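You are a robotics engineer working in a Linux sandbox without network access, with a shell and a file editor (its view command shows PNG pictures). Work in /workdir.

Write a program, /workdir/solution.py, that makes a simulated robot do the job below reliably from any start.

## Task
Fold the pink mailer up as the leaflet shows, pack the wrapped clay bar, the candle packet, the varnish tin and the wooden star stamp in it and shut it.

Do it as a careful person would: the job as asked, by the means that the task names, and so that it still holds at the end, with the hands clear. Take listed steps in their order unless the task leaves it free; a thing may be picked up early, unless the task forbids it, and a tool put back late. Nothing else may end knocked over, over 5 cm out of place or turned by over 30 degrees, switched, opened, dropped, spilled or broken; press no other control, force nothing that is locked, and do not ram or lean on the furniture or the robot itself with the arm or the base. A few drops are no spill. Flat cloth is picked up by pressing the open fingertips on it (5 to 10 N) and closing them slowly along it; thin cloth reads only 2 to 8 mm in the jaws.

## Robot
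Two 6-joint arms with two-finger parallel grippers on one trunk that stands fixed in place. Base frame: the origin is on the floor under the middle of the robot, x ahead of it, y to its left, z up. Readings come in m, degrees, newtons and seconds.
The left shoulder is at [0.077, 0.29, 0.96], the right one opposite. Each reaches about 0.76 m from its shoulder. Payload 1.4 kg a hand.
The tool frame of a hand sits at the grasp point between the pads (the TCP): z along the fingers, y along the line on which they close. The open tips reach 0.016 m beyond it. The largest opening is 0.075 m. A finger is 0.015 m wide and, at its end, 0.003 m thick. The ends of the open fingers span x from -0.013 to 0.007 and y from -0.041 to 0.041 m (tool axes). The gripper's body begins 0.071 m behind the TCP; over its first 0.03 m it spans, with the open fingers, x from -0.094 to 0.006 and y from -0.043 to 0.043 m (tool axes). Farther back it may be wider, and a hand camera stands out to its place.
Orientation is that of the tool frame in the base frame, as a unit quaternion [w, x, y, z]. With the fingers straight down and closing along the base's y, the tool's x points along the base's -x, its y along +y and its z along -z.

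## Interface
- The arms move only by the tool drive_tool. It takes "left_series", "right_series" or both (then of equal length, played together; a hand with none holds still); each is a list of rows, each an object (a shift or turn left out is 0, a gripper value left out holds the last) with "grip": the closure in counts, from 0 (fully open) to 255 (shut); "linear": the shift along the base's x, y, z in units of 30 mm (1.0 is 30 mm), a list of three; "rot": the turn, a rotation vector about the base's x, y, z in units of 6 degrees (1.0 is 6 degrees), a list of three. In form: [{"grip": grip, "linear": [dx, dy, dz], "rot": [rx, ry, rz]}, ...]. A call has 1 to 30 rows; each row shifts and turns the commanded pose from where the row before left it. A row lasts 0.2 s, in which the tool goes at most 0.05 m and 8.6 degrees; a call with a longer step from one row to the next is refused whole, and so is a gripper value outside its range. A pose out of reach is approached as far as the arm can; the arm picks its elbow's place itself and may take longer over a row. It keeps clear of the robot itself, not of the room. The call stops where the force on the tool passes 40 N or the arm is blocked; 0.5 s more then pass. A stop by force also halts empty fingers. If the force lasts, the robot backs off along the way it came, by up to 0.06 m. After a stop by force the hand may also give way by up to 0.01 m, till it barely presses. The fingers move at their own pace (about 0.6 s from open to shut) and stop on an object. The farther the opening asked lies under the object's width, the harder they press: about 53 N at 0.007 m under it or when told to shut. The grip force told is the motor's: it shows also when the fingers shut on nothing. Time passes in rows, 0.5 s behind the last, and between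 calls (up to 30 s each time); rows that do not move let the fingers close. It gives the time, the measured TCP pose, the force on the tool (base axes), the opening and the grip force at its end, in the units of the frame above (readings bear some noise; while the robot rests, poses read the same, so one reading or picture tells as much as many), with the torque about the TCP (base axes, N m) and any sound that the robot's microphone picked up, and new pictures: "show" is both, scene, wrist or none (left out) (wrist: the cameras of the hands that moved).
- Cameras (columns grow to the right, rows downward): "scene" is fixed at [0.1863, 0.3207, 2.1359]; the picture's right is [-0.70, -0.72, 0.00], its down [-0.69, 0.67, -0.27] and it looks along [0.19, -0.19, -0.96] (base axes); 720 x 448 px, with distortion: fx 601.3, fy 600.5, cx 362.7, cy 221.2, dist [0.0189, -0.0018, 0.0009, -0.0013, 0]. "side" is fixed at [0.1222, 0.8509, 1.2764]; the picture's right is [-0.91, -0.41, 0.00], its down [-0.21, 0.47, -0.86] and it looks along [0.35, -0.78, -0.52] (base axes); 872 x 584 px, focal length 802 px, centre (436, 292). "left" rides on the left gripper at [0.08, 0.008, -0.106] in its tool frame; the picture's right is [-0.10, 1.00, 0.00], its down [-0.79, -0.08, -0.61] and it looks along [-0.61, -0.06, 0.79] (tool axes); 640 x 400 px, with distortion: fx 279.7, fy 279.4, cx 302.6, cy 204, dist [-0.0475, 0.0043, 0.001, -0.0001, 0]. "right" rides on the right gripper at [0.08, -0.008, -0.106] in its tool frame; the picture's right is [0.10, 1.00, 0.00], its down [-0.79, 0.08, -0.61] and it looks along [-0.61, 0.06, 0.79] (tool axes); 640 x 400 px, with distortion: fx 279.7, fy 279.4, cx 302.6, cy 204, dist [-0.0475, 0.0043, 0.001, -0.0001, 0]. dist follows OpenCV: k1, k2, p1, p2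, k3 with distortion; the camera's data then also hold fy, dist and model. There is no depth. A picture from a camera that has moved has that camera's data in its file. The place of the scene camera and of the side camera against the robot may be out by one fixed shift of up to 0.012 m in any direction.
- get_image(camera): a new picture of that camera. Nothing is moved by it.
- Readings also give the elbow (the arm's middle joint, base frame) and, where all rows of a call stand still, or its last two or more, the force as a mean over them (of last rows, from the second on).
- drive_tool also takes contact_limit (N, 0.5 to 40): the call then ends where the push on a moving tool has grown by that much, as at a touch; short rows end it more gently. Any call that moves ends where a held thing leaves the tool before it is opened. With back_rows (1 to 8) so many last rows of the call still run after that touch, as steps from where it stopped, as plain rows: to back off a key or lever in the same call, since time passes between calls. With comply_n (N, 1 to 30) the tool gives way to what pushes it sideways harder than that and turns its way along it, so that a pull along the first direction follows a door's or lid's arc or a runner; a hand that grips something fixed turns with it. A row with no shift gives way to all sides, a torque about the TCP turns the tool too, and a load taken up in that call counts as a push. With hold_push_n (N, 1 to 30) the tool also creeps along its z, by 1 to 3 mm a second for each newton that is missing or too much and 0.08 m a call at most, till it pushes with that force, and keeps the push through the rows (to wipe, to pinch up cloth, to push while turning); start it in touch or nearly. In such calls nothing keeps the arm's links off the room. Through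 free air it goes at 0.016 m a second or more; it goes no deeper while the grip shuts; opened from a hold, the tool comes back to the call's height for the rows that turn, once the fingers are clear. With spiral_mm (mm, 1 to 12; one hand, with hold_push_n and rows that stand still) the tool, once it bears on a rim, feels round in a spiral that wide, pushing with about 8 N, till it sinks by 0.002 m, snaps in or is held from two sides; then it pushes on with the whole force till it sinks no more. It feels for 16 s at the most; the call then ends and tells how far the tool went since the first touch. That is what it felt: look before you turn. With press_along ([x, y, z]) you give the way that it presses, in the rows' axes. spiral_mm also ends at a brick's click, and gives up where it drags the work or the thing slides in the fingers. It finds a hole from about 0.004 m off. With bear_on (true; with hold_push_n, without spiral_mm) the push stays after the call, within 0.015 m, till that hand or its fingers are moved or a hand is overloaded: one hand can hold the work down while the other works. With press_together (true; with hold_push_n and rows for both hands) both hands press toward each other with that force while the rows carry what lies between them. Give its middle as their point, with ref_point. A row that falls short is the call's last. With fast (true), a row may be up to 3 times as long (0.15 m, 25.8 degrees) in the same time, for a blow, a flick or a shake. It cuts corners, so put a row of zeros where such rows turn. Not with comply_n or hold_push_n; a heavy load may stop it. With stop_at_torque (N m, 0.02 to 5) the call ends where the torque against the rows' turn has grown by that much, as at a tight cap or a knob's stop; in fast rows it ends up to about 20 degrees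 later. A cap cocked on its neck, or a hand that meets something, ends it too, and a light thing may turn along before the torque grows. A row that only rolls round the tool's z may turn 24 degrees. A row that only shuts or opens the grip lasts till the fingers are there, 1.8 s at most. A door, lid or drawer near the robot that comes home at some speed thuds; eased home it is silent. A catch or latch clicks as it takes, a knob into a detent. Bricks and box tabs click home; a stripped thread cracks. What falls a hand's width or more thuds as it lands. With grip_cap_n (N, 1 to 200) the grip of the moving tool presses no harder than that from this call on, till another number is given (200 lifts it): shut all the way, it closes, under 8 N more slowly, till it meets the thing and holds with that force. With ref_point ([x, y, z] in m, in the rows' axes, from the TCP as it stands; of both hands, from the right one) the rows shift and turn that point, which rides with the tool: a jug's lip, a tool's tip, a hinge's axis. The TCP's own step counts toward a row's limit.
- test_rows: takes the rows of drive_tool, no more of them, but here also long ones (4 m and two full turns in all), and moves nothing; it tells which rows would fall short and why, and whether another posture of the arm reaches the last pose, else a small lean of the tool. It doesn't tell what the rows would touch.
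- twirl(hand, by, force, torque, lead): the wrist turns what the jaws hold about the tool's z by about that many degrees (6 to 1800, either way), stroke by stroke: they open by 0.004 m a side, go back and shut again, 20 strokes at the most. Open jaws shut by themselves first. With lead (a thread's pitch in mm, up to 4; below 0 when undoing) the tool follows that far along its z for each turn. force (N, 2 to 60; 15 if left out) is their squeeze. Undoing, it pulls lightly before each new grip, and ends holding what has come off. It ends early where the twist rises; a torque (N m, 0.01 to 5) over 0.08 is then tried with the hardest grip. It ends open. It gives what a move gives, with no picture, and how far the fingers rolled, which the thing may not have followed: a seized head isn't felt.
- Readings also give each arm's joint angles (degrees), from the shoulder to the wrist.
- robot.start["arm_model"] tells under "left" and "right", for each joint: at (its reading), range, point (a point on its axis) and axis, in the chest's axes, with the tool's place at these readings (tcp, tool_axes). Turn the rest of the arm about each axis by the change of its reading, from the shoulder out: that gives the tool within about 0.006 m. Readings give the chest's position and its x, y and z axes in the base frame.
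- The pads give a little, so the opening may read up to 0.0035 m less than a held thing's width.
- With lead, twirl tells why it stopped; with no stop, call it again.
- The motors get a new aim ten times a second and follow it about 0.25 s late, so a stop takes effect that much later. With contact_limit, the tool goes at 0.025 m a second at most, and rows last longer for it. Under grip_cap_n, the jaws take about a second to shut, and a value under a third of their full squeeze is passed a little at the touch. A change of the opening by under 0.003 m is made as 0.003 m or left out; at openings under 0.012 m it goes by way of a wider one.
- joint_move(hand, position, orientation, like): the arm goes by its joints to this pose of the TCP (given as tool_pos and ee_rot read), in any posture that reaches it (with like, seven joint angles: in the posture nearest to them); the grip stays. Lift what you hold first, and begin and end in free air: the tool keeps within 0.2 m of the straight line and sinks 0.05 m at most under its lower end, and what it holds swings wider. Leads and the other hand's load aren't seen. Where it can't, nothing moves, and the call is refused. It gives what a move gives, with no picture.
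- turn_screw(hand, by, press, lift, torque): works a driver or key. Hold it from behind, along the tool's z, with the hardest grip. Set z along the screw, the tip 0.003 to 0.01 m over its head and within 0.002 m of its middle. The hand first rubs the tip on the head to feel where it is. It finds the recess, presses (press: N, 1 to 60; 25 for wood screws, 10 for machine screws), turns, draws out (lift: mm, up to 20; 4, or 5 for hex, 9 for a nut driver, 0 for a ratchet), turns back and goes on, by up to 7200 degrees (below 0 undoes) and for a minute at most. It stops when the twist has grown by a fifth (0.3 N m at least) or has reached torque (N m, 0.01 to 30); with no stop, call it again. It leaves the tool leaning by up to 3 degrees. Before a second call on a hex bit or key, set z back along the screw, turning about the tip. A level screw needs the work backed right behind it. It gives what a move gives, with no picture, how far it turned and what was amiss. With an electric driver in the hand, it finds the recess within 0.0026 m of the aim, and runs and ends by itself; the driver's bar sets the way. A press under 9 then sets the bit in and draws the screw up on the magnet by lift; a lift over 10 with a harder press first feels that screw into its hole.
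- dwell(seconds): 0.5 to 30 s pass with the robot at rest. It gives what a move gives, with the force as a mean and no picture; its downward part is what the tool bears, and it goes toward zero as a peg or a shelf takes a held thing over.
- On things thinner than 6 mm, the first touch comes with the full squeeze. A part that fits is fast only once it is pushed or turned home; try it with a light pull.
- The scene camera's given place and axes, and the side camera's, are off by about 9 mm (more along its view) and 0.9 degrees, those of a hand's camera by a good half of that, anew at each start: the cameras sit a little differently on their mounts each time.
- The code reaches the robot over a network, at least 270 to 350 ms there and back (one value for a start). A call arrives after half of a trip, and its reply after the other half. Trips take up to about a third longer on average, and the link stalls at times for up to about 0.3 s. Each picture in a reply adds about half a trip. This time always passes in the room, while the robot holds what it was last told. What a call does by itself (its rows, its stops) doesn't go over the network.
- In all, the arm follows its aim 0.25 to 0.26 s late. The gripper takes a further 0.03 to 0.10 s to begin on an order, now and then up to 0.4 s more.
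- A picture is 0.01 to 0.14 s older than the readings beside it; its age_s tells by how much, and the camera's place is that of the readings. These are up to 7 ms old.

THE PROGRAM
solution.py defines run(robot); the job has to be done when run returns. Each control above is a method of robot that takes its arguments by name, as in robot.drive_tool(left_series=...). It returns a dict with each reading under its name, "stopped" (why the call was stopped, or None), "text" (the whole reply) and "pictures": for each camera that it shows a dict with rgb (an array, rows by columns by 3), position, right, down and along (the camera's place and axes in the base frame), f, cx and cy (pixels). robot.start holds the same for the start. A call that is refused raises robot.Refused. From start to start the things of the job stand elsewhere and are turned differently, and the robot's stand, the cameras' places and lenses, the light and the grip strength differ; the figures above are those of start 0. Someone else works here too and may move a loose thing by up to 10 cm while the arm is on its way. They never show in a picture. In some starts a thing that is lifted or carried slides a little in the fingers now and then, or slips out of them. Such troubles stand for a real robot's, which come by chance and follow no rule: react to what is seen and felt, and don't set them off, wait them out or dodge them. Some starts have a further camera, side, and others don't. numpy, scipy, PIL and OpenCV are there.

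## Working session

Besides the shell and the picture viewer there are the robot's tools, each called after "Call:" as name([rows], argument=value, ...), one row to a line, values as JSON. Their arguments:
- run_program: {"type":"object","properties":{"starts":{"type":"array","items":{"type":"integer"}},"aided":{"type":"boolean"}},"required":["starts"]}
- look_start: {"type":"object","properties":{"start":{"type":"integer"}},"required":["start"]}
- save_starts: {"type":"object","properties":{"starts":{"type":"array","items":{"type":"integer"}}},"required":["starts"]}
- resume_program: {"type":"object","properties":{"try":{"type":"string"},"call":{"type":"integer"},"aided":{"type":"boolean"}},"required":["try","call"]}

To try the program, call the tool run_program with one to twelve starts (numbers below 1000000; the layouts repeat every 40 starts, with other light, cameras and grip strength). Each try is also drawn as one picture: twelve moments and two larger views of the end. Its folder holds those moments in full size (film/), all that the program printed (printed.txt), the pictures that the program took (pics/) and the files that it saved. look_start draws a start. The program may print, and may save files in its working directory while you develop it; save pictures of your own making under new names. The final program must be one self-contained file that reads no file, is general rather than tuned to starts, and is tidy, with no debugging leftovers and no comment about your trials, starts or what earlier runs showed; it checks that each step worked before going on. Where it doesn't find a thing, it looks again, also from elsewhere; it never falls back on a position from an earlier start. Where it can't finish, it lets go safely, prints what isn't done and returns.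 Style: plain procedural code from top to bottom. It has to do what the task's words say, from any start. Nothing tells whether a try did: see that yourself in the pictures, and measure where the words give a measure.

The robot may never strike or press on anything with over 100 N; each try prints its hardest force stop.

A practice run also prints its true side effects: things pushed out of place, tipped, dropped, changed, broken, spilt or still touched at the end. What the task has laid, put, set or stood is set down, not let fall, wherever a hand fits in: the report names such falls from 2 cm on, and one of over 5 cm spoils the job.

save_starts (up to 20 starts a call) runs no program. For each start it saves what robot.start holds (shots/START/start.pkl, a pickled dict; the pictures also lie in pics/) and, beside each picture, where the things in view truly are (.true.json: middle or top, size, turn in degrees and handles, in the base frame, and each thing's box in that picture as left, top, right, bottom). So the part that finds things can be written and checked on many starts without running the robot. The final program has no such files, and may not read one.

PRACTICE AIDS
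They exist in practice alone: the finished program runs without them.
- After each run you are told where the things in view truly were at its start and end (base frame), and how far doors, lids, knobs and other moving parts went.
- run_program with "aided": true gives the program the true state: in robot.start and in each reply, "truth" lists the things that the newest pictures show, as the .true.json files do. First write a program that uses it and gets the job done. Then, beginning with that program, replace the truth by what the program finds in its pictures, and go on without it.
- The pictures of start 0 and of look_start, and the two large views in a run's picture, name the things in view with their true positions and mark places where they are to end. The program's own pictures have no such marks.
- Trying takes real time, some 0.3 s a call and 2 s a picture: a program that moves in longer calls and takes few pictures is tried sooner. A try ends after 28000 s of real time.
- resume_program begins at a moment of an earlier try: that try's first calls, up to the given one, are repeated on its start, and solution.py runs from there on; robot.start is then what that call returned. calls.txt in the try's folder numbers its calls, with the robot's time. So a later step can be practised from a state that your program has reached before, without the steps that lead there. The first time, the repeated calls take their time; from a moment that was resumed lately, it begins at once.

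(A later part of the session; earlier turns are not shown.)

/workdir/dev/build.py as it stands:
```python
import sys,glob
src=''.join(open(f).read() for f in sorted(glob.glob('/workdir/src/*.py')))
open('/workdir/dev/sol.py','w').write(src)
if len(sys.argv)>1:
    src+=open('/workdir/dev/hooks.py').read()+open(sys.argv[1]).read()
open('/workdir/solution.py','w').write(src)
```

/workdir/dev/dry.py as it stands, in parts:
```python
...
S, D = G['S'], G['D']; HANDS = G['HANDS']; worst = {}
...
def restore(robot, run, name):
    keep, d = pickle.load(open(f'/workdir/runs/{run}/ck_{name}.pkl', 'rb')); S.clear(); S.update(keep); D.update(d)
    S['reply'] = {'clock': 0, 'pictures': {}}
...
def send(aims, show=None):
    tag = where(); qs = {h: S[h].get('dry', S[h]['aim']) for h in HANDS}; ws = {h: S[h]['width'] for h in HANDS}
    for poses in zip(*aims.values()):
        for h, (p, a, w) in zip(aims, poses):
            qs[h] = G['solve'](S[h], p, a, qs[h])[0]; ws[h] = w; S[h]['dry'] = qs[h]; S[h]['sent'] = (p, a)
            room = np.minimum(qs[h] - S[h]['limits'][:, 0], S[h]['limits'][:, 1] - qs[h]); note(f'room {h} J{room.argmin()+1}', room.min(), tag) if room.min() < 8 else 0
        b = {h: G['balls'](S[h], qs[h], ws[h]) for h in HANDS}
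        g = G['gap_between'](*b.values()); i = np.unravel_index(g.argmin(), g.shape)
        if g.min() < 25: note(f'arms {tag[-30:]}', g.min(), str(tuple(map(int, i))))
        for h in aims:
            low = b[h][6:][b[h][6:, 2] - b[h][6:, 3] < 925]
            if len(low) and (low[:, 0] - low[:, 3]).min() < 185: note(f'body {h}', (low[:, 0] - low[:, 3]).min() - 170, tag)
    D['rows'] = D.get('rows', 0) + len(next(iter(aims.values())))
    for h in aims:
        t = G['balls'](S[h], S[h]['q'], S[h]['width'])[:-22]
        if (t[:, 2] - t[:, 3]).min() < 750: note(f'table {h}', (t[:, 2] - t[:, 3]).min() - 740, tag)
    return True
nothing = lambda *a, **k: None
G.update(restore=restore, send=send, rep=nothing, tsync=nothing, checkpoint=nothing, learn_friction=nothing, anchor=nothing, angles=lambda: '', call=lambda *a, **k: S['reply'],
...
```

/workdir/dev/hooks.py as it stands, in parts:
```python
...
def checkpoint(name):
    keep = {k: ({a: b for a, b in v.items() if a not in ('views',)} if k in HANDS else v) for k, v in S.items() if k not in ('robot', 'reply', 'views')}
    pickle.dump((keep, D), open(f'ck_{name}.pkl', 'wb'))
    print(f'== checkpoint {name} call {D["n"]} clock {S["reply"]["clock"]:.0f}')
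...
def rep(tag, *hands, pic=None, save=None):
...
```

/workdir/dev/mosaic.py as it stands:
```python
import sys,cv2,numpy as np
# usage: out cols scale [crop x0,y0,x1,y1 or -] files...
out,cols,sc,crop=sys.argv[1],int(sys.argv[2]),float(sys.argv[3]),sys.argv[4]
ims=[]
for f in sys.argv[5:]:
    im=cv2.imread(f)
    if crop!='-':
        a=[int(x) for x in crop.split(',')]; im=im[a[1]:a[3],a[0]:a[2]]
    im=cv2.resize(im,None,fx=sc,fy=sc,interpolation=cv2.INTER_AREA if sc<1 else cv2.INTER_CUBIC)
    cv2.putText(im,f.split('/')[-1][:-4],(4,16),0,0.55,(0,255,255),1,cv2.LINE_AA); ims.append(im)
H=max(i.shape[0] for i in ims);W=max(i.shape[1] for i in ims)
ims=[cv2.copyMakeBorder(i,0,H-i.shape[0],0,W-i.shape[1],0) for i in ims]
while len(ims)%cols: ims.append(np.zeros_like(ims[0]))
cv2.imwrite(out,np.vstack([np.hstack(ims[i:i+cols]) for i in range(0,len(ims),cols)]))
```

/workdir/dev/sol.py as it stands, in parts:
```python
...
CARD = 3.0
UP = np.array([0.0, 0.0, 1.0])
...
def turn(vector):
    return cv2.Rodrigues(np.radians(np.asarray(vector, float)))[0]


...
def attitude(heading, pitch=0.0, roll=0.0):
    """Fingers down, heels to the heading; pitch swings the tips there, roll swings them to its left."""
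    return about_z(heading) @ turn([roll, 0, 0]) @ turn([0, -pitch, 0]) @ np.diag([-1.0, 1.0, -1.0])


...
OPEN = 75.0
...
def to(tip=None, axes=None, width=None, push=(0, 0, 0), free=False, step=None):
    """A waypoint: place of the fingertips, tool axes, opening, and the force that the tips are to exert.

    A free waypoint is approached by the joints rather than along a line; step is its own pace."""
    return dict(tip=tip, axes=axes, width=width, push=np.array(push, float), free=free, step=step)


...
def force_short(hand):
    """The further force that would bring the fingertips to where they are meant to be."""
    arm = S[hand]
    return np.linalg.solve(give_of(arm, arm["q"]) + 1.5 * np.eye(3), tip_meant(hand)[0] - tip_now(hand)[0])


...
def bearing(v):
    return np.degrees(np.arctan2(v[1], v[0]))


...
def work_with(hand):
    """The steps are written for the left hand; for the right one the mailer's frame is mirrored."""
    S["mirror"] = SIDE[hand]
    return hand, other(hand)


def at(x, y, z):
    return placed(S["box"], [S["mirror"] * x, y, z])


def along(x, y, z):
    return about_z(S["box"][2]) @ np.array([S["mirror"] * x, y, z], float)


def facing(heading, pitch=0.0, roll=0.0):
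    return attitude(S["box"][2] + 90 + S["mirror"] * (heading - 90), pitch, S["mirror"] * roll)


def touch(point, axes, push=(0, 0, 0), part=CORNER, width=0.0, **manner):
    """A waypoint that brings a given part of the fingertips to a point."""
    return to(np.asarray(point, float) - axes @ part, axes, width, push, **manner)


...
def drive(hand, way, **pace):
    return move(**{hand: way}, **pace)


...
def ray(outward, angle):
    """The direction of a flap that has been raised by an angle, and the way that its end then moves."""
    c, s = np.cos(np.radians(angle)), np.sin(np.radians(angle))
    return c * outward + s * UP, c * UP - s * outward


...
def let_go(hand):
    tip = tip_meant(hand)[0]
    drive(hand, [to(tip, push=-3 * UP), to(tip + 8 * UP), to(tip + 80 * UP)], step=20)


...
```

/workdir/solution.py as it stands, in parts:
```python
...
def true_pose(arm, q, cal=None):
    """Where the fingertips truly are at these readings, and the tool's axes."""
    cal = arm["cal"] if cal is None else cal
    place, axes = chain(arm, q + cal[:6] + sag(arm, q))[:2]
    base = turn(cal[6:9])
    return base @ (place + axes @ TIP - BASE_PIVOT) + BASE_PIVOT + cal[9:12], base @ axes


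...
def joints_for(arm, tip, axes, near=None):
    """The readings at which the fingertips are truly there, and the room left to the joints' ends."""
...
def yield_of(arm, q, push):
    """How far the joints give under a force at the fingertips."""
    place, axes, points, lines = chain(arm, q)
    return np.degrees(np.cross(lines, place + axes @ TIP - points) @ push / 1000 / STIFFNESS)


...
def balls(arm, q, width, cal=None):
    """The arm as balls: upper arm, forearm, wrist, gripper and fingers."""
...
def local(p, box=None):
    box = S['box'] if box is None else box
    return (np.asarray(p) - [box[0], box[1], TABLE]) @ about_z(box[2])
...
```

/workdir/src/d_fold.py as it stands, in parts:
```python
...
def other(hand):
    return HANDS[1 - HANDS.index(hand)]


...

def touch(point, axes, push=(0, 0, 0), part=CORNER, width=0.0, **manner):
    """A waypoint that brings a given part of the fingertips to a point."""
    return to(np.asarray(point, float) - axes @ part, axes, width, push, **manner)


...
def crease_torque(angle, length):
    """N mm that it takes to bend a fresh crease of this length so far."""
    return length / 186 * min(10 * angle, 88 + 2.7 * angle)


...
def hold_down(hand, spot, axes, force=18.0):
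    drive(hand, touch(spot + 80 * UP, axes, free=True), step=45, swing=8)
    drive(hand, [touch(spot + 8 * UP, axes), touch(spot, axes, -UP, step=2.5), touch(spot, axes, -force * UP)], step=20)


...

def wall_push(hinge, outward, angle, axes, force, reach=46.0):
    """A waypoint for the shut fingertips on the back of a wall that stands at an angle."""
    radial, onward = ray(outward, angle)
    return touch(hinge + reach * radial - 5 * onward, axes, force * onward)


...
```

View /workdir/runs/041_start13/E_side.png

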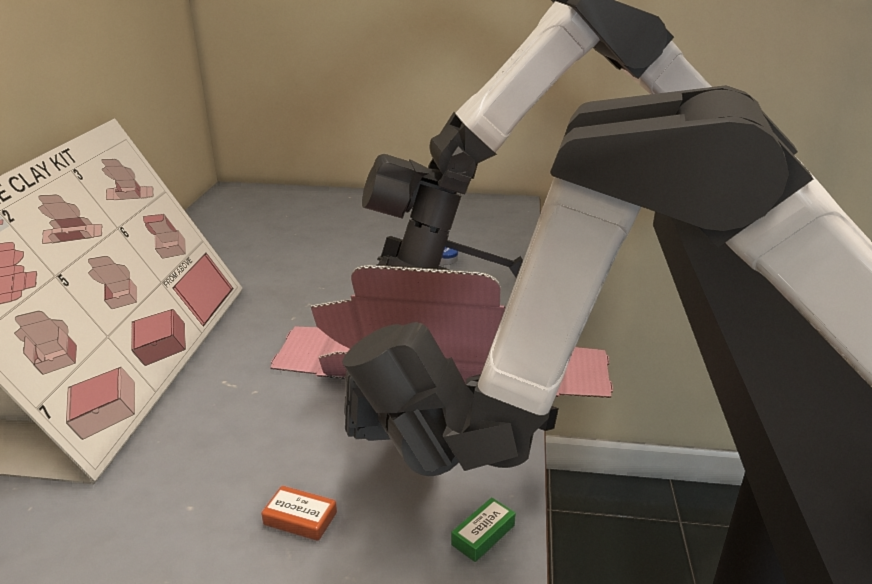

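```bash
cd /workdir; export OMP_NUM_THREADS=1 OPENBLAS_NUM_THREADS=1; cat > dev/e3.py <<'E'
def astride(hinge, outward, angle, reach, pitch, width, push=(0, 0, 0), **manner):
    """A waypoint for the jaws on either side of a flap that stands at an angle."""
    lengthwise = np.cross(outward, UP)
    side = np.sign(lengthwise @ along(1, 0, 0) * S['mirror'])
    axes = turn((angle - 90) * lengthwise) @ attitude(bearing(side * lengthwise), pitch)
    return to(hinge + reach * ray(outward, angle)[0], axes, width, push, **manner)

def run(robot):
    restore(robot,'041_start13','back'); D['tolerant']=True
    hand, holder = work_with('left')
    back, front, out = at(0,56.5,1.5), at(0,-56.5,1.5), along(0,1,0)
    let_go(holder)
    drive(holder, astride(back, -out, 30, 215, 20, OPEN, free=True), step=45)
    drive(hand, [touch(at(0,200,150), facing(0,20,-50)), astride(back, out, 60, 265, 20, OPEN), astride(back, out, 68, 250, 20, OPEN), astride(back, out, 68, 180, 20, OPEN)])
    drive(hand, to(width=0), rest=3)
    rep('pinch', hand, pic='side', save='p0')
    drive(hand, [astride(back, out, a, 180, 20, 0) for a in (56, 44, 32)], step=15, rest=2)
    rep('tilt', hand, pic='side', save='p1')
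    drive(holder, astride(back, -out, 30, 127, 20, OPEN), step=20)
    drive(holder, to(width=0), rest=3)
    rep('pinch2', holder, pic='side scene', save='p2')
    drive(hand, to(width=OPEN), rest=2)
    drive(hand, astride(back, out, 36, 270, 20, OPEN))
    drive(hand, touch(at(0,300,200), facing(0,20,-30)))
    rep('free', holder, pic='side', save='p3')
    checkpoint('pinch')
    drive(holder, [astride(front+30*UP, -out, 45, 14, 20, 0), astride(front+5*UP, -out, 55, 14, 20, 0), astride(front, -out, 65, 14, 20, 0, -4*UP, step=3)], step=15)
    rep('down', holder, pic='side', save='p4')
    for a in (90,115,135,150):
        drive(holder, astride(front, -out, a, 14, 20, 0, -7*UP), swing=5, rest=1)
        rep(f'{a}', holder, pic='side', save=f'q{a}')
    drive(holder, astride(front, -out, 85, 14, 20, 0, -2*UP), swing=5, rest=1)
    rep('up', holder, pic='side scene', save='E')
    checkpoint('front')
E
python3 dev/build.py dev/e3.py; python3 dev/dry.py
```

```text
FAIL GiveUp('a pose that the job needs is out of reach') ['run:922', 'drive:693', 'move:238', '<genexpr>:238', 'leg_length:224', 'plan_leg:219']
rows 89
```

```bash
cd /workdir; export OMP_NUM_THREADS=1 OPENBLAS_NUM_THREADS=1; sed -n 922p solution.py; cat > tmp/t.py <<'E'
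import pickle,numpy as np
G={'__name__':'x'}; exec(open('/workdir/solution.py').read(),G); globals().update(G)
keep,d=pickle.load(open('/workdir/runs/041_start13/ck_back.pkl','rb')); S.update(keep)
print(S['box'],S['right']['limits'].T)
front,out=at(0,-56.5,1.5),along(0,1,0)
for p in (0,10,20,30,40):
  print(p,[ (a,round(joints_for(S['right'],*(lambda w:(w['tip'],w['axes']))(astride(front,-out,a,14,p,0)))[1])) for a in (30,60,90,115,125,135,145,155)])
for a in (30,90,135,150):
  w=astride(front,-out,a,14,30,0); print(joints_for(S['right'],w['tip'],w['axes']))
E
python3 tmp/t.py
```

```text
        drive(holder, astride(front, -out, a, 14, 20, 0, -7*UP), swing=5, rest=1)
[478.9 -77.2  -2.7] [[-148.  -88.    2.  -88.    2. -118.]
 [ 173.  118.  175.   88.  178.  118.]]
0 [(30, 28), (60, 52), (90, 34), (115, 2), (125, -90), (135, -90), (145, -90), (155, -90)]
10 [(30, 30), (60, 62), (90, 51), (115, 27), (125, 11), (135, -90), (145, -90), (155, -90)]
20 [(30, 34), (60, 51), (90, 66), (115, 45), (125, 32), (135, 16), (145, -90), (155, -90)]
30 [(30, 36), (60, 39), (90, 53), (115, 51), (125, 43), (135, 35), (145, 22), (155, -90)]
40 [(30, 16), (60, 30), (90, 42), (115, 46), (125, 38), (135, 31), (145, 23), (155, 17)]
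(array([  1.6,  50.7, 126.9, -51.4,  43.4,  48.9]), np.float64(36.08765474276731))
(array([ 27. ,  36.2, 109.7,   3.7, 103.9,  30.2]), np.float64(53.337082906410046))
(array([ 42. ,  64.2,  68.1,  49. , 142.8,  37.8]), np.float64(35.23562128543216))
(array([ 44.6,  83.6,  38.5,  77.5, 152.7,  47.2]), np.float64(10.524219003165925))
```

```bash
cd /workdir; export OMP_NUM_THREADS=1 OPENBLAS_NUM_THREADS=1; sed -i -E '/holder, (\[)?astride/ s/, (215|127|14), 20,/, \1, 36,/g' dev/e3.py; sed -i 's/for a in (90,115,135,150)/for a in (90,115,135,148)/' dev/e3.py; grep -n "holder, .\?astride" dev/e3.py; python3 dev/build.py dev/e3.py; python3 dev/dry.py
```

```text
13:    drive(holder, astride(back, -out, 30, 215, 36, OPEN, free=True), step=45)
19:    drive(holder, astride(back, -out, 30, 127, 36, OPEN), step=20)
27:    drive(holder, [astride(front+30*UP, -out, 45, 14, 36, 0), astride(front+5*UP, -out, 55, 14, 36, 0), astride(front, -out, 65, 14, 36, 0, -4*UP, step=3)], step=15)
30:        drive(holder, astride(front, -out, a, 14, 36, 0, -7*UP), swing=5, rest=1)
32:    drive(holder, astride(front, -out, 85, 14, 36, 0, -2*UP), swing=5, rest=1)
rows 109
  table right (5.4, 'run:922')
```

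Call:
resume_program(try="041_start13", call=99, aided=true)

```text
start 13: the program ran to its end; ended at 231 s after 28 calls; force stops 0; side effects: kit box front is still touched; picture: runs/042_start13/film.png
truly, at the start (base frame, m): pink mailer middle [0.466, -0.103, 0.741], turned -84.0 degrees; wrapped clay bar middle [0.591, 0.197, 0.749], turned 14.0 degrees; pink mailer inside top [0.47, -0.103, 0.743], turned -84.0 degrees; candle packet middle [0.428, 0.214, 0.749], turned 76.0 degrees; varnish tin middle [0.506, -0.365, 0.749], turned 58.0 degrees; wooden star stamp middle [0.551, -0.446, 0.749], turned -12.0 degrees; pink mailer right front ear middle [0.393, -0.226, 0.741], turned to -0.0 degrees (shut 90.0, open 0.0); pink mailer front wall middle [0.381, -0.112, 0.741], turned to 0.0 degrees (shut 90.0, open 0.0); pink mailer right outer wall middle [0.478, -0.225, 0.741], turned to -0.0 degrees (shut 90.0, open 0.0); pink mailer right wall top middle [0.482, -0.258, 0.741], turned to 0.0 degrees (shut 90.0, open 0.0); pink mailer right inner wall middle [0.485, -0.29, 0.741], turned to 0.0 degrees (shut 90.0, open 0.0); pink mailer left front ear middle [0.37, 0.003, 0.741], turned to -0.0 degrees (shut 90.0, open 0.0); pink mailer right back ear middle [0.562, -0.209, 0.741], turned to 0.0 degrees (shut 90.0, open 0.0); pink mailer left wall top middle [0.45, 0.052, 0.741], turned to 0.0 degrees (shut 90.0, open 0.0); pink mailer left outer wall middle [0.454, 0.019, 0.741], turned to -0.0 degrees (shut 90.0, open 0.0); pink mailer left inner wall middle [0.447, 0.084, 0.741], turned to 0.0 degrees (shut 90.0, open 0.0)
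truly, at the end (base frame, m): pink mailer middle [0.475, -0.068, 0.742], turned -1.0 degrees; wrapped clay bar middle [0.586, 0.223, 0.749], turned -13.0 degrees; pink mailer inside top [0.476, -0.064, 0.743], turned -1.0 degrees; candle packet middle [0.407, 0.221, 0.749], turned 54.0 degrees; varnish tin middle [0.506, -0.365, 0.749], turned 58.0 degrees; wooden star stamp middle [0.551, -0.446, 0.749], turned -12.0 degrees; pink mailer front wall middle [0.474, -0.127, 0.771], turned to 86.1 degrees (shut 90.0, open 0.0); pink mailer left front ear middle [0.359, -0.124, 0.77], turned to -1.1 degrees (shut 90.0, open 0.0); pink mailer right front ear middle [0.589, -0.13, 0.77], turned to -1.1 degrees (shut 90.0, open 0.0); pink mailer back wall middle [0.477, 0.007, 0.764], turned to 49.3 degrees (shut 90.0, open 0.0); pink mailer left outer wall middle [0.353, -0.065, 0.742], turned to 0.0 degrees (shut 90.0, open 0.0); pink mailer right outer wall middle [0.598, -0.071, 0.742], turned to 0.0 degrees (shut 90.0, open 0.0); pink mailer tuck flap middle [0.48, 0.118, 0.887], turned to 0.2 degrees (shut 90.0, open 0.0); pink mailer left wall top middle [0.32, -0.065, 0.742], turned to -0.0 degrees (shut 90.0, open 0.0); pink mailer right wall top middle [0.631, -0.072, 0.742], turned to -0.0 degrees (shut 90.0, open 0.0); pink mailer left back ear middle [0.363, 0.009, 0.763], turned to 0.2 degrees (shut 90.0, open 0.0)
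truly, parts that move: pink mailer right front ear turns from 90 (shut) to 0 (open) degrees: -0 at the start, -10.7 to 0.1 on the way, -1.1 at the end; pink mailer front wall turns from 90 (shut) to 0 (open) degrees: 0 at the start, 0 to 142.7 on the way, 86.1 at the end; pink mailer right outer wall turns from 90 (shut) to 0 (open) degrees: -0 at the start, -0 to 0.6 on the way, 0 at the end; pink mailer right wall top turns from 90 (shut) to 0 (open) degrees: 0 at the start, -0.1 to 0 on the way, -0 at the end; pink mailer right inner wall turns from 90 (shut) to 0 (open) degrees: 0 at the start, 0 to 0 on the way, 0 at the end; pink mailer left front ear turns from 90 (shut) to 0 (open) degrees: -0 at the start, -10.7 to 0.2 on the way, -1.1 at the end; pink mailer right back ear turns from 90 (shut) to 0 (open) degrees: 0 at the start, 0 to 0.2 on the way, 0.1 at the end; pink mailer left wall top turns from 90 (shut) to 0 (open) degrees: 0 at the start, 0 to 0 on the way, -0 at the end
```

```bash
cd /workdir; cat runs/042*/out.txt; R=runs/042_start13; python3 dev/mosaic.py tmp/m.png 3 0.7 150,60,750,520 $R/p0_side.png $R/p1_side.png $R/p2_side.png $R/p3_side.png $R/q135_side.png $R/E_side.png
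```

```text
[104] pinch |l [  0.9 127.  165.9] e[ 1.   3.  -2.4] F[ 1 -2 -5] R[-1  1  1] w2 | M[481. -66.  -1.] z2 t0 TK=1 B=68
[106] tilt |l [  0.6 210.8  94.9] e[ 0.7  1.7 -2. ] F[0 0 2] R[ 0 -1  2] w2 | M[479. -60.  -1.] z27 t27 B=59
[110] pinch2 |r [  1.7 -54.4  62.5] e[ 1.8 -0.9 -2.4] F[ 2  2 -1] R[-3 -1  1] w2 | M[479. -59.  -1.] z28 t28 F=2 RO=1 B=60
[114] free |r [  2.2 -54.1  63.1] e[ 2.3 -0.6 -1.8] F[ 2  2 -1] R[-2  0  1] w2 | M[479. -59.  -2.] z29 t28 F=2 RO=1 B=60
== checkpoint pinch call 114 clock 212
[116] down |r [  0.5 -57.7  16.6] e[0.6 4.7 2.5] F[  5   4 -14] R[0 0 0] w2 | M[477. -64.  -1.] z2 t0 F=64 B=61
[118] 90 |r [ -0.4 -54.4  14.6] e[-0.3  2.1 -0.8] F[-3 -1 -1] R[-2 -2  8] w2 | M[478. -63.  -1.] z1 t0 F=89 B=61
[120] 115 |r [  0.5 -47.   14.2] e[0.6 3.7 0.1] F[-1  0 -4] R[-1  0  8] w2 | M[478. -63.  -1.] z1 t0 F=114 B=61
[122] 135 |r [  1.5 -41.9  11.6] e[1.6 4.8 0.2] F[-1  0 -5] R[-1  0  8] w2 | M[478. -63.  -1.] z1 t0 F=134 B=51
[124] 148 |r [  6.8 -34.7  10.5] e[ 6.9 10.   1.6] F[-2  1 -3] R[-1 -3 10] w2 | M[483. -59.  -1.] z1 t0 F=143 LFE=-11 B=34 RFE=-11
[127] up |r [ -1.7 -61.8  16.9] e[-1.6 -4.   1.6] F[ 3  2 -6] R[1 1 2] w2 | M[475. -68.  -1.] z2 t0 F=86 LFE=-1 RFE=-1 B=49
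== checkpoint front call 127 clock 230
```

View /workdir/tmp/m.png

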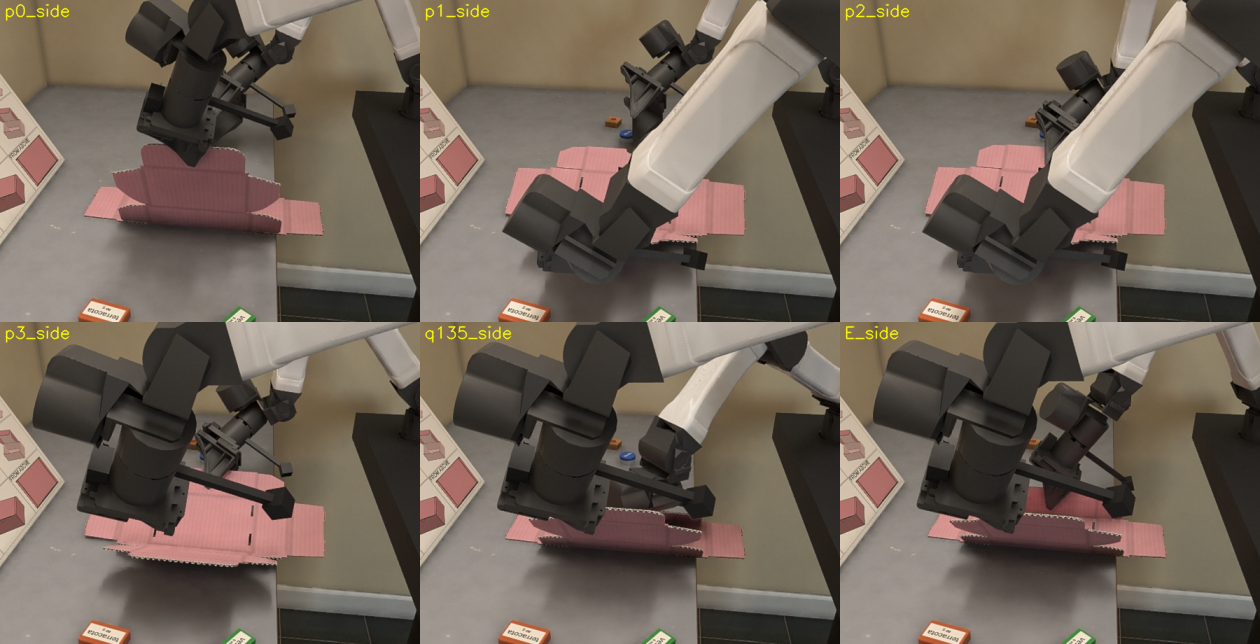

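```bash
cd /workdir; export OMP_NUM_THREADS=1 OPENBLAS_NUM_THREADS=1
python3 - <<'E'
s=open('src/d_fold.py').read()
s=s[:s.index('def wall_push')]
s=s.replace('''def touch(point''','''def leaning(outward, lean, pitch):
    """Jaws across a crease that runs away from the robot, the hand leaning outward from it."""
    lengthwise = np.cross(outward, UP)
    return turn(-lean * lengthwise) @ attitude(bearing(np.sign(lengthwise[0]) * lengthwise), pitch)


def touch(point''',1)
s+='''def astride(hinge, outward, angle, reach, pitch, width, push=(0, 0, 0), **manner):
    """A waypoint for the jaws on either side of a flap that stands at an angle."""
    return to(hinge + reach * ray(outward, angle)[0], leaning(outward, 90 - angle, pitch), width, push, **manner)


def behind(hinge, outward, angle, force, reach=44.0):
    """A waypoint for the shut fingertips on the back of a wall that stands at an angle."""
    radial, onward = ray(outward, angle)
    axes = leaning(outward, np.interp(angle, [30, 55, 100, 145], [72, 70, 42, 38]), 25)
    return touch(hinge + reach * radial - 5 * onward, axes, force * (onward - 0.15 * radial))


def crease_wall(hand, hinge, outward, first):
    """Push a long wall over as far as it goes, so that it springs back to upright."""
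    more = np.zeros(3)
    for angle in [a for a in (45, 62, 78, 95, 112, 128, 138, 144) if a >= first]:
        point = behind(hinge, outward, angle, crease_torque(angle, 186) / 47 + 0.7 * max(0, angle - 130))
        point["push"] += more
        drive(hand, point, step=6, rest=1)
        more += 0.6 * force_short(hand)
        rep(f'{angle} {more}', hand, other(hand), pic='side', save=f'w{D["n"]}')
    drive(hand, [behind(hinge, outward, a, max(0, a - 90) / 5.5) for a in range(136, 62, -12)], step=10)


def plough(hand):
    hinge, outward = at(0, 56.5, 1.5), along(0, 1, 0)

    def axes(angle):
        return leaning(outward, np.interp(angle, [0, 20, 50, 65], [58, 76, 76, 66]), 25)

    def under(reach, angle):
        radial, onward = ray(outward, angle + np.clip(min(0.5 * (angle - 8), (reach - 55) / 5), 0, 16))
        force = crease_torque(angle, 186) / reach * min(1, angle / 25)
        return touch(hinge + 59 * ray(outward, angle)[0] + (reach - 59) * radial - 5 * onward, axes(angle), force * (onward - 0.5 * radial))
    drive(hand, [touch(at(0, 305, 45), axes(0)), touch(at(0, 295, 7), axes(0), step=10), touch(at(0, 250, 8), axes(0))], step=20)
    drive(hand, [under(*w) for w in ((185, 12), (178, 24), (168, 36), (152, 45), (120, 52), (80, 58), (44, 62))], step=12)
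    crease_wall(hand, hinge, outward, 78)
    drive(hand, touch(at(0, 130, 70), axes(60)))


def raise_front_wall(hand, pusher):
    back, front, out = at(0, 56.5, 1.5), at(0, -56.5, 1.5), along(0, 1, 0)
    low = behind(front, -out, 30, 0)
    drive(pusher, to(low["tip"] - 60 * out + 40 * UP, low["axes"], 0, free=True), step=45)
    drive(hand, [to(at(0, 200, 150), leaning(out, 50, 20)), astride(back, out, 66, 265, 20, OPEN),
                 astride(back, out, 78, 250, 20, OPEN), astride(back, out, 78, 180, 20, OPEN)])
    drive(hand, to(width=0), rest=3)
    rep('pinch', hand, pic='side')
    drive(hand, [astride(back, out, a, 180, 20, 0) for a in (65, 52)], step=15)
    drive(pusher, [to(low["tip"] - 60 * out), low], step=15)
    rep('under', pusher, pic='side', save='f0')
    drive(hand, astride(back, out, 66, 180, 20, 0), step=15)
    drive(hand, to(width=OPEN), rest=2)
    drive(hand, [astride(back, out, 70, 260, 20, OPEN), to(at(0, 40, 260), leaning(out, 0, 25), 0)])
    hold_down(hand, at(0, 14, CARD), leaning(out, 0, 20))
    rep('hold', hand, pusher, pic='side', save='f1')
    crease_wall(pusher, front, -out, 45)
    drive(pusher, to(at(0, -130, 90)))
'''
open('src/d_fold.py','w').write(s)
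E
cat > dev/e3.py <<'E'
def run(robot):
    restore(robot,'039_start13','set'); D['tolerant']=True
    hand, holder = work_with('left')
    let_go(holder); hold_down(holder, at(20,-25,3), facing(0,15,28))
    plough(hand)
    let_go(holder)
    rep('',pic='side'); checkpoint('back')
    raise_front_wall(hand, holder)
    let_go(hand)
    rep('',pic='side scene',save='E'); checkpoint('front')
E
python3 dev/build.py dev/e3.py; python3 dev/dry.py
```

```text
FAIL GiveUp('a pose that the job needs is out of reach') ['run:924', 'raise_front_wall:835', 'drive:699', 'move:238', '<genexpr>:238', 'leg_length:224', 'plan_leg:219']
rows 151
  table right (9.4, 'run:924>raise_front_wall:831')
```

```bash
cd /workdir; export OMP_NUM_THREADS=1 OPENBLAS_NUM_THREADS=1; python3 - <<'E'
s=open('dev/dry.py').read()
s=s.replace("nothing = lambda","""_plan = G['plan_leg']
def plan_leg(arm, start, goal, count):
    try: return _plan(arm, start, goal, count)
    except G['GiveUp']:
        tip = goal['tip'] if goal['tip'] is not None else G['true_pose'](arm, start[0])[0]
        ax = goal['axes'] if goal['axes'] is not None else G['true_pose'](arm, start[0])[1]
        print('unreachable', G['local'](tip), G['joints_for'](arm, tip, ax), 'from', start[0]); raise
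G['plan_leg'] = plan_leg
nothing = lambda""",1)
open('dev/dry.py','w').write(s)
E
python3 dev/dry.py; sed -n 835p solution.py
```

```text
unreachable [ -0.  40. 260.] (array([ 39.3,  49.8,  30.6,  81.2, 104.7,  36. ]), -90.0) from [20.5 34.5 58.1 64.6 78.5 26.3]
FAIL GiveUp('a pose that the job needs is out of reach') ['run:924', 'raise_front_wall:835', 'drive:699', 'move:238', '<genexpr>:238', 'leg_length:224', 'plan_leg:32', 'plan_leg:219']
rows 151
  table right (9.4, 'run:924>raise_front_wall:831')
    drive(hand, [astride(back, out, 70, 260, 20, OPEN), to(at(0, 40, 260), leaning(out, 0, 25), 0)])
```

```bash
cd /workdir; export OMP_NUM_THREADS=1 OPENBLAS_NUM_THREADS=1; sed -i 's/astride(back, out, 70, 260, 20, OPEN), to(at(0, 40, 260), leaning(out, 0, 25), 0)\]/astride(back, out, 70, 255, 30, OPEN), to(at(0, 40, 240), leaning(out, 0, 42)), to(at(0, 14, 160), leaning(out, 0, 30), 0)]/' src/d_fold.py; python3 dev/build.py dev/e3.py; python3 dev/dry.py
```

```text
unreachable [ 5.6 14.  85.1] (array([ 39.9,  70.2,  26.6,  70.3, 102. ,  37.9]), -90.0) from [ 42.5  56.8  37.4  65.2 108.9  38.1]
FAIL GiveUp('a pose that the job needs is out of reach') ['run:924', 'raise_front_wall:836', 'hold_down:741', 'drive:699', 'move:238', '<genexpr>:238', 'leg_length:224', 'plan_leg:32', 'plan_leg:219']
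rows 161
  table right (9.4, 'run:924>raise_front_wall:831')
```

```bash
cd /workdir; export OMP_NUM_THREADS=1 OPENBLAS_NUM_THREADS=1; sed -i 's/to(at(0, 14, 160), leaning(out, 0, 30), 0)/to(at(0, 14, 160), leaning(out, 0, 38), 0)/; s/hold_down(hand, at(0, 14, CARD), leaning(out, 0, 20))/hold_down(hand, at(-10, 14, CARD), leaning(out, 0, 30))/' src/d_fold.py; python3 dev/build.py dev/e3.py; python3 dev/dry.py
```

```text
rows 229
  table right (9.4, 'run:924>raise_front_wall:831')
  arms front_wall:838>crease_wall:800 (-8.7, '(17, 36)')
  arms front_wall:838>crease_wall:803 (2.7, '(17, 36)')
```

```bash
cd /workdir; export OMP_NUM_THREADS=1 OPENBLAS_NUM_THREADS=1; sed -i "s/g.min(), str(tuple(map(int, i))))/g.min(), str(tuple(map(int, i)))+str([G['local'](b[h][k,:3]).round() for h,k in zip(HANDS,i)]))/" dev/dry.py; python3 dev/dry.py
```

```text
rows 229
  table right (9.4, 'run:924>raise_front_wall:831')
  arms front_wall:838>crease_wall:800 (-8.7, '(17, 36)[array([-17.,   6., 101.]), array([-18., -27.,  87.])]')
  arms front_wall:838>crease_wall:803 (2.7, '(17, 36)[array([-17.,   6., 101.]), array([-27., -30.,  73.])]')
```

```bash
cd /workdir; export OMP_NUM_THREADS=1 OPENBLAS_NUM_THREADS=1; cat > tmp/t.py <<'E'
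import pickle,numpy as np
G={'__name__':'x'}; exec(open('/workdir/solution.py').read(),G); globals().update(G)
keep,d=pickle.load(open('/workdir/runs/041_start13/ck_back.pkl','rb')); S.update(keep)
front,out=at(0,-56.5,1.5),along(0,1,0)
def show(h,w):
    arm=S[h]; q=joints_for(arm,w['tip'],w['axes'])[0]; y=yield_of(arm,q,w['push'])
    print(h,local(w['tip']),w['push'],'yield',y,local(true_pose(arm,q+y)[0]), local(balls(arm,q+y,0)[[17,36],:3]).ravel())
for a in (62,95,128,144): show('right',behind(front,-out,a,crease_torque(a,186)/47+0.7*max(0,a-130)))
show('left',touch(at(-10,14,3),leaning(out,0,30),-18*UP))
print(len(balls(S['left'],S['left']['q'],0)))
E
python3 tmp/t.py
```

```text
right [  5.4 -83.9  39. ] [0.2 5.2 1.8] yield [ 1.5 -0.5 -0.3 -1.  -3.3  0.9] [ -1.  -68.8  52. ] [  13.4 -231.4  175.6  -13.5  -84.    75.6]
right [  5.4 -59.4  47.6] [ 0.3  7.2 -1.7] yield [ 2.1  0.4  0.  -0.1 -3.9  0.9] [ -9.2 -36.2  52.4] [  14.4 -155.3  223.6  -19.   -41.3   85.5]
right [  5.4 -35.   41.2] [ 0.3  6.4 -6.8] yield [ 1.9  1.9  0.9  2.8 -1.5  0. ] [-25.8 -24.1  21. ] [   6.8 -114.8  208.9  -33.6  -23.5   56.6]
right [  5.4 -25.4  33.4] [  0.4   9.3 -17.9] yield [ 2.8  5.4  2.9  9.6  1.2 -1.2] [-76.8 -33.1 -29.1] [-10.5 -98.7 159.7 -79.  -29.3   5.8]
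left [-4.8 14.   6. ] [ -0.  -0. -18.] yield [ 0.   6.7  3.8  5.9 -3.2  0.1] [-71.3  57.4 -74. ] [-14.9   2.8 114.6 -73.4  77.4 -43.4]
56
```

```bash
cd /workdir; export OMP_NUM_THREADS=1 OPENBLAS_NUM_THREADS=1; sed -i 's/hold_down(hand, at(-10, 14, CARD), leaning(out, 0, 30))/hold_down(hand, at(10, 14, CARD), leaning(out, 8, 30))/' src/d_fold.py; python3 dev/build.py dev/e3.py; python3 dev/dry.py
```

```text
rows 229
  table right (9.4, 'run:924>raise_front_wall:831')
  arms front_wall:838>crease_wall:800 (16.0, '(17, 34)[array([-1., 36., 98.]), array([ -9., -11.,  67.])]')
```

Call:
resume_program(try="039_start13", call=67, aided=true)

```text
start 13: the program ran to its end; ended at 236 s after 55 calls; force stops 0; side effects: none; picture: runs/043_start13/film.png
truly, at the start (base frame, m): pink mailer middle [0.466, -0.103, 0.741], turned -84.0 degrees; wrapped clay bar middle [0.591, 0.197, 0.749], turned 14.0 degrees; pink mailer inside top [0.47, -0.103, 0.743], turned -84.0 degrees; candle packet middle [0.428, 0.214, 0.749], turned 76.0 degrees; varnish tin middle [0.506, -0.365, 0.749], turned 58.0 degrees; wooden star stamp middle [0.551, -0.446, 0.749], turned -12.0 degrees; pink mailer right front ear middle [0.393, -0.226, 0.741], turned to -0.0 degrees (shut 90.0, open 0.0); pink mailer front wall middle [0.381, -0.112, 0.741], turned to 0.0 degrees (shut 90.0, open 0.0); pink mailer right outer wall middle [0.478, -0.225, 0.741], turned to -0.0 degrees (shut 90.0, open 0.0); pink mailer right wall top middle [0.482, -0.258, 0.741], turned to 0.0 degrees (shut 90.0, open 0.0); pink mailer right inner wall middle [0.485, -0.29, 0.741], turned to 0.0 degrees (shut 90.0, open 0.0); pink mailer left front ear middle [0.37, 0.003,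 0.741], turned to -0.0 degrees (shut 90.0, open 0.0); pink mailer right back ear middle [0.562, -0.209, 0.741], turned to 0.0 degrees (shut 90.0, open 0.0); pink mailer left wall top middle [0.45, 0.052, 0.741], turned to 0.0 degrees (shut 90.0, open 0.0); pink mailer left outer wall middle [0.454, 0.019, 0.741], turned to -0.0 degrees (shut 90.0, open 0.0); pink mailer left inner wall middle [0.447, 0.084, 0.741], turned to 0.0 degrees (shut 90.0, open 0.0)
truly, at the end (base frame, m): pink mailer middle [0.481, -0.074, 0.741], turned -2.0 degrees; wrapped clay bar middle [0.586, 0.223, 0.749], turned -13.0 degrees; pink mailer inside top [0.482, -0.07, 0.743], turned -2.0 degrees; candle packet middle [0.407, 0.221, 0.749], turned 54.0 degrees; varnish tin middle [0.506, -0.365, 0.749], turned 58.0 degrees; wooden star stamp middle [0.551, -0.446, 0.749], turned -12.0 degrees; pink mailer lid middle [0.485, 0.02, 0.849], turned to -5.6 degrees (shut 90.0, open 0.0); pink mailer back wall middle [0.484, -0.009, 0.77], turned to 73.5 degrees (shut 90.0, open 0.0); pink mailer front wall middle [0.479, -0.154, 0.76], turned to 38.1 degrees (shut 90.0, open 0.0); pink mailer right lid wing middle [0.588, 0.016, 0.85], turned to 0.1 degrees (shut 90.0, open 0.0); pink mailer left lid wing middle [0.381, 0.024, 0.85], turned to 0.0 degrees (shut 90.0, open 0.0); pink mailer tuck flap middle [0.486, 0.049, 0.924], turned to 1.4 degrees (shut 90.0, open 0.0); pink mailer right back ear middle [0.598, -0.014, 0.768], turned to -1.0 degrees (shut 90.0, open 0.0); pink mailer left back ear middle [0.369, -0.005, 0.768], turned to -1.0 degrees (shut 90.0, open 0.0); pink mailer left front ear middle [0.364, -0.149, 0.759], turned to 0.3 degrees (shut 90.0, open 0.0); pink mailer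 right front ear middle [0.593, -0.157, 0.759], turned to 0.0 degrees (shut 90.0, open 0.0)
truly, parts that move: pink mailer right front ear turns from 90 (shut) to 0 (open) degrees: -0 at the start, -0 to -0 on the way, 0 at the end; pink mailer front wall turns from 90 (shut) to 0 (open) degrees: 0 at the start, 0 to 93 on the way, 38.1 at the end; pink mailer right outer wall turns from 90 (shut) to 0 (open) degrees: -0 at the start, -0 to 0.9 on the way, 0.8 at the end; pink mailer right wall top turns from 90 (shut) to 0 (open) degrees: 0 at the start, -0.1 to 0 on the way, -0.1 at the end; pink mailer right inner wall turns from 90 (shut) to 0 (open) degrees: 0 at the start, 0 to 0 on the way, 0 at the end; pink mailer left front ear turns from 90 (shut) to 0 (open) degrees: -0 at the start, -0 to 0.3 on the way, 0.3 at the end; pink mailer right back ear turns from 90 (shut) to 0 (open) degrees: 0 at the start, -12.9 to 0.2 on the way, -1 at the end; pink mailer left wall top turns from 90 (shut) to 0 (open) degrees: 0 at the start, 0 to 0 on the way, -0 at the end
```

```bash
cd /workdir; cat runs/043*/out.txt | cut -c1-250; ls runs/043*
```

```text
[74] 78 [0.2 0.5 0.3] |l [-0.5 68.6 41.2] e[-5.9 -4.1 -3.6] F[ 0 -5 -1] R[ 0  4 -3] w0 |r [ 17.3 -30.3  -2.6] e[-8.3 -4.5 -6.9] F[  1   1 -20] R[ 0  0 21] w0 | M[481. -65.  -1.] z1 t0 B=76
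[76] 95 [ 0.7  1.7 -0.2] |l [ 0.7 44.8 57.6] e[ -4.6 -14.6  10.1] F[ 1 -4 -3] R[-2  3  0] w0 |r [ 17.7 -30.2  -2.5] e[-8.  -4.4 -6.8] F[  1   1 -20] R[ 1 -1 21] w0 | M[481. -65.  -1.] z1 t0 B=105 TK=1
[78] 112 [0.9 2.5 0.1] |l [-0.8 37.8 45.2] e[-6.2 -8.6 -0.8] F[ 1 -4 -6] R[-2  3  4] w0 |r [ 17.7 -30.2  -2.5] e[-8.  -4.4 -6.8] F[  1   1 -20] R[ 0  0 20] w0 | M[481. -65.  -1.] z1 t0 B=117
[80] 128 [1.1 3.  0.4] |l [ 0.1 30.9 38.2] e[-5.3 -4.1 -2.9] F[ 1 -4 -9] R[-3  3  6] w0 |r [ 17.7 -30.2  -2.5] e[-8.  -4.4 -6.8] F[  1   1 -20] R[ 1  2 20] w0 | M[481. -65.  -1.] z1 t0 B=129 LID=-3
[82] 138 [1.4 3.3 0.7] |l [-1.2 27.1 32.2] e[-6.5 -1.7 -4.4] F[  2  -7 -16] R[-2  6 14] w0 |r [ 18.6 -29.9  -2. ] e[-7.1 -4.2 -6.3] F[  1   1 -20] R[ 1  0 19] w0 | M[481. -65.  -1.] z1 t0 B=136 LID=-13 LBE=-3 RBE=-3
[84] 144 [1.8 3.3 0.8] |l [-1.9 25.1 29.1] e[-7.3 -0.3 -4.2] F[  3  -8 -22] R[-4  7 18] w0 |r [ 18.6 -30.   -2. ] e[-7.  -4.2 -6.3] F[  1   1 -20] R[ 0 -1 20] w0 | M[481. -65.  -1.] z1 t0 B=141 LID=-20 LBE=-13 RBE=-13
[88]  | M[481. -65.  -1.] z1 t0 LID=-6 B=77 TK=-1 RBE=-1 LBE=-1
== checkpoint back call 88 clock 185
[92] pinch |l [  1.3  96.7 189.2] e[ 1.4  2.7 11.7] F[ 1 -1 -4] R[2 0 2] w2 | M[481. -65.  -1.] z1 t0 LID=-5 B=82 LBE=-1 RBE=-1
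[95] under |r [   2.5 -102.3   18.4] e[-2.9 -2.8 -1.6] F[3 4 1] R[ 0 -1  1] w0 | M[481. -72.  -2.] z11 t10 TK=1 LID=-6 LO=1 B=66
[101] hold |l [ 7.9 20.   4.8] e[-7.1  5.5 -1. ] F[  2  -2 -23] R[-3  3 23] w0 |r [   5.1 -101.1   15.1] e[-0.3 -1.6 -4.8] F[1 1 1] R[ 2 -2  2] w0 | M[481. -74.  -2.] z5 t4 F=14 B=74 LID=-6 RBE=-1 RO=1 LBE=-1 LO=1
[103] 45 [0.1 0.5 0.6] |r [  5.5 -97.4  23.5] e[ 0.1 -3.8 -6.4] F[1 6 2] R[ 1 -4 -6] w0 |l [ 7.9 19.8  4.1] e[-7.2  5.3 -1.8] F[  2  -1 -23] R[-3  2 22] w0 | M[481. -74.  -2.] z5 t3 F=24 B=74 LID=-6 RBE=-1 RO=1 LBE=-1 LO=1
[105] 62 [0.1 0.9 1. ] |r [  4.9 -87.2  33.9] e[-0.5 -3.3 -5.1] F[0 8 1] R[ 2 -5 -5] w0 |l [ 7.9 20.1  3.1] e[-7.2  5.6 -2.8] F[  2  -1 -23] R[-3  1 21] w0 | M[481. -74.  -2.] z3 t1 F=49 B=74 LID=-6 RBE=-1 RO=1 LBE=-1 LO=1
[107] 78 [ 0.1 -0.6  0.2] |r [  4.2 -59.2  57.7] e[-1.2 13.5 12.8] F[0 4 0] R[-1 -3 -1] w0 |l [ 7.5 20.4  1.6] e[-7.6  5.9 -4.3] F[  2  -1 -22] R[-3  2 22] w0 | M[481. -74.  -2.] z1 t0 F=92 B=74 LID=-6 RBE=-1 RO=1 LBE=-1 LO=1
[109] 95 [ 0.3 -2.9  0.1] |r [ -4.1 -38.   54.2] e[-9.4 21.5  6.7] F[ 0  1 -3] R[ 0 -1 -1] w0 |l [ 7.6 20.3  1.9] e[-7.5  5.8 -4. ] F[  2  -1 -22] R[-3  2 23] w0 | M[481. -74.  -2.] z1 t0 B=74 F=44 LID=-6 RBE=-1 RO=1 LBE=-1 LO=1
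[111] 112 [ 0.7 -4.   1.1] |r [ -8.8 -39.1  35.8] e[-14.2   7.2 -10.2] F[ 1  2 -2] R[ 0  0 -2] w0 |l [ 7.6 20.3  1.9] e[-7.5  5.8 -4. ] F[  2  -1 -22] R[-3  1 22] w0 | M[481. -74.  -2.] z1 t0 B=74 F=44 LID=-6 RBE=-1 RO=1 LO=1 LBE=-1
[113] 128 [ 0.8 -4.1  2.6] |r [ -5.6 -39.5  22.5] e[-10.9  -4.5 -18.6] F[ 1  3 -4] R[-2 -1  0] w0 |l [ 7.7 20.2  2. ] e[-7.4  5.7 -3.9] F[  2  -1 -22] R[-3  2 23] w0 | M[481. -74.  -2.] z1 t0 F=44 B=74 LID=-6 RBE=-1 RO=1 LO=1 LBE=-1
[115] 138 [ 1.4 -4.5  5. ] |r [-18.4 -34.4   5.5] e[-23.7  -5.7 -31.1] F[ 1  3 -6] R[-1 -2  2] w0 |l [ 7.6 20.3  1.9] e[-7.5  5.8 -4. ] F[  2  -1 -22] R[-2  2 23] w0 | M[481. -74.  -2.] z1 t0 B=74 F=44 LO=1 LID=-6 RBE=-1 RO=1 LBE=-1
[117] 144 [ 2.2 -4.3  7. ] |r [-18.8 -34.6   3.8] e[-24.2  -9.1 -29.6] F[  3   6 -11] R[-1 -3  8] w0 |l [ 8.  20.1  2. ] e[-7.1  5.6 -3.9] F[  1  -1 -22] R[-2  1 21] w0 | M[481. -74.  -2.] z1 t0 B=74 F=44 LO=1 LID=-6 RBE=-1 RO=1 LBE=-1
[122]  | M[481. -74.  -2.] z1 t0 LID=-6 B=74 F=38 TK=1 RBE=-1 LBE=-1
== checkpoint front call 122 clock 235
E_scene.png
E_side.png
calls.txt
ck_back.pkl
ck_front.pkl
f0_side.png
f1_side.png
film
film.png
out.txt
pics
printed.txt
solution.py
w102_side.png
w104_side.png
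w106_side.png
w108_side.png
w110_side.png
w112_side.png
w114_side.png
w116_side.png
w73_side.png
w75_side.png
w77_side.png
w79_side.png
w81_side.png
w83_side.png
```

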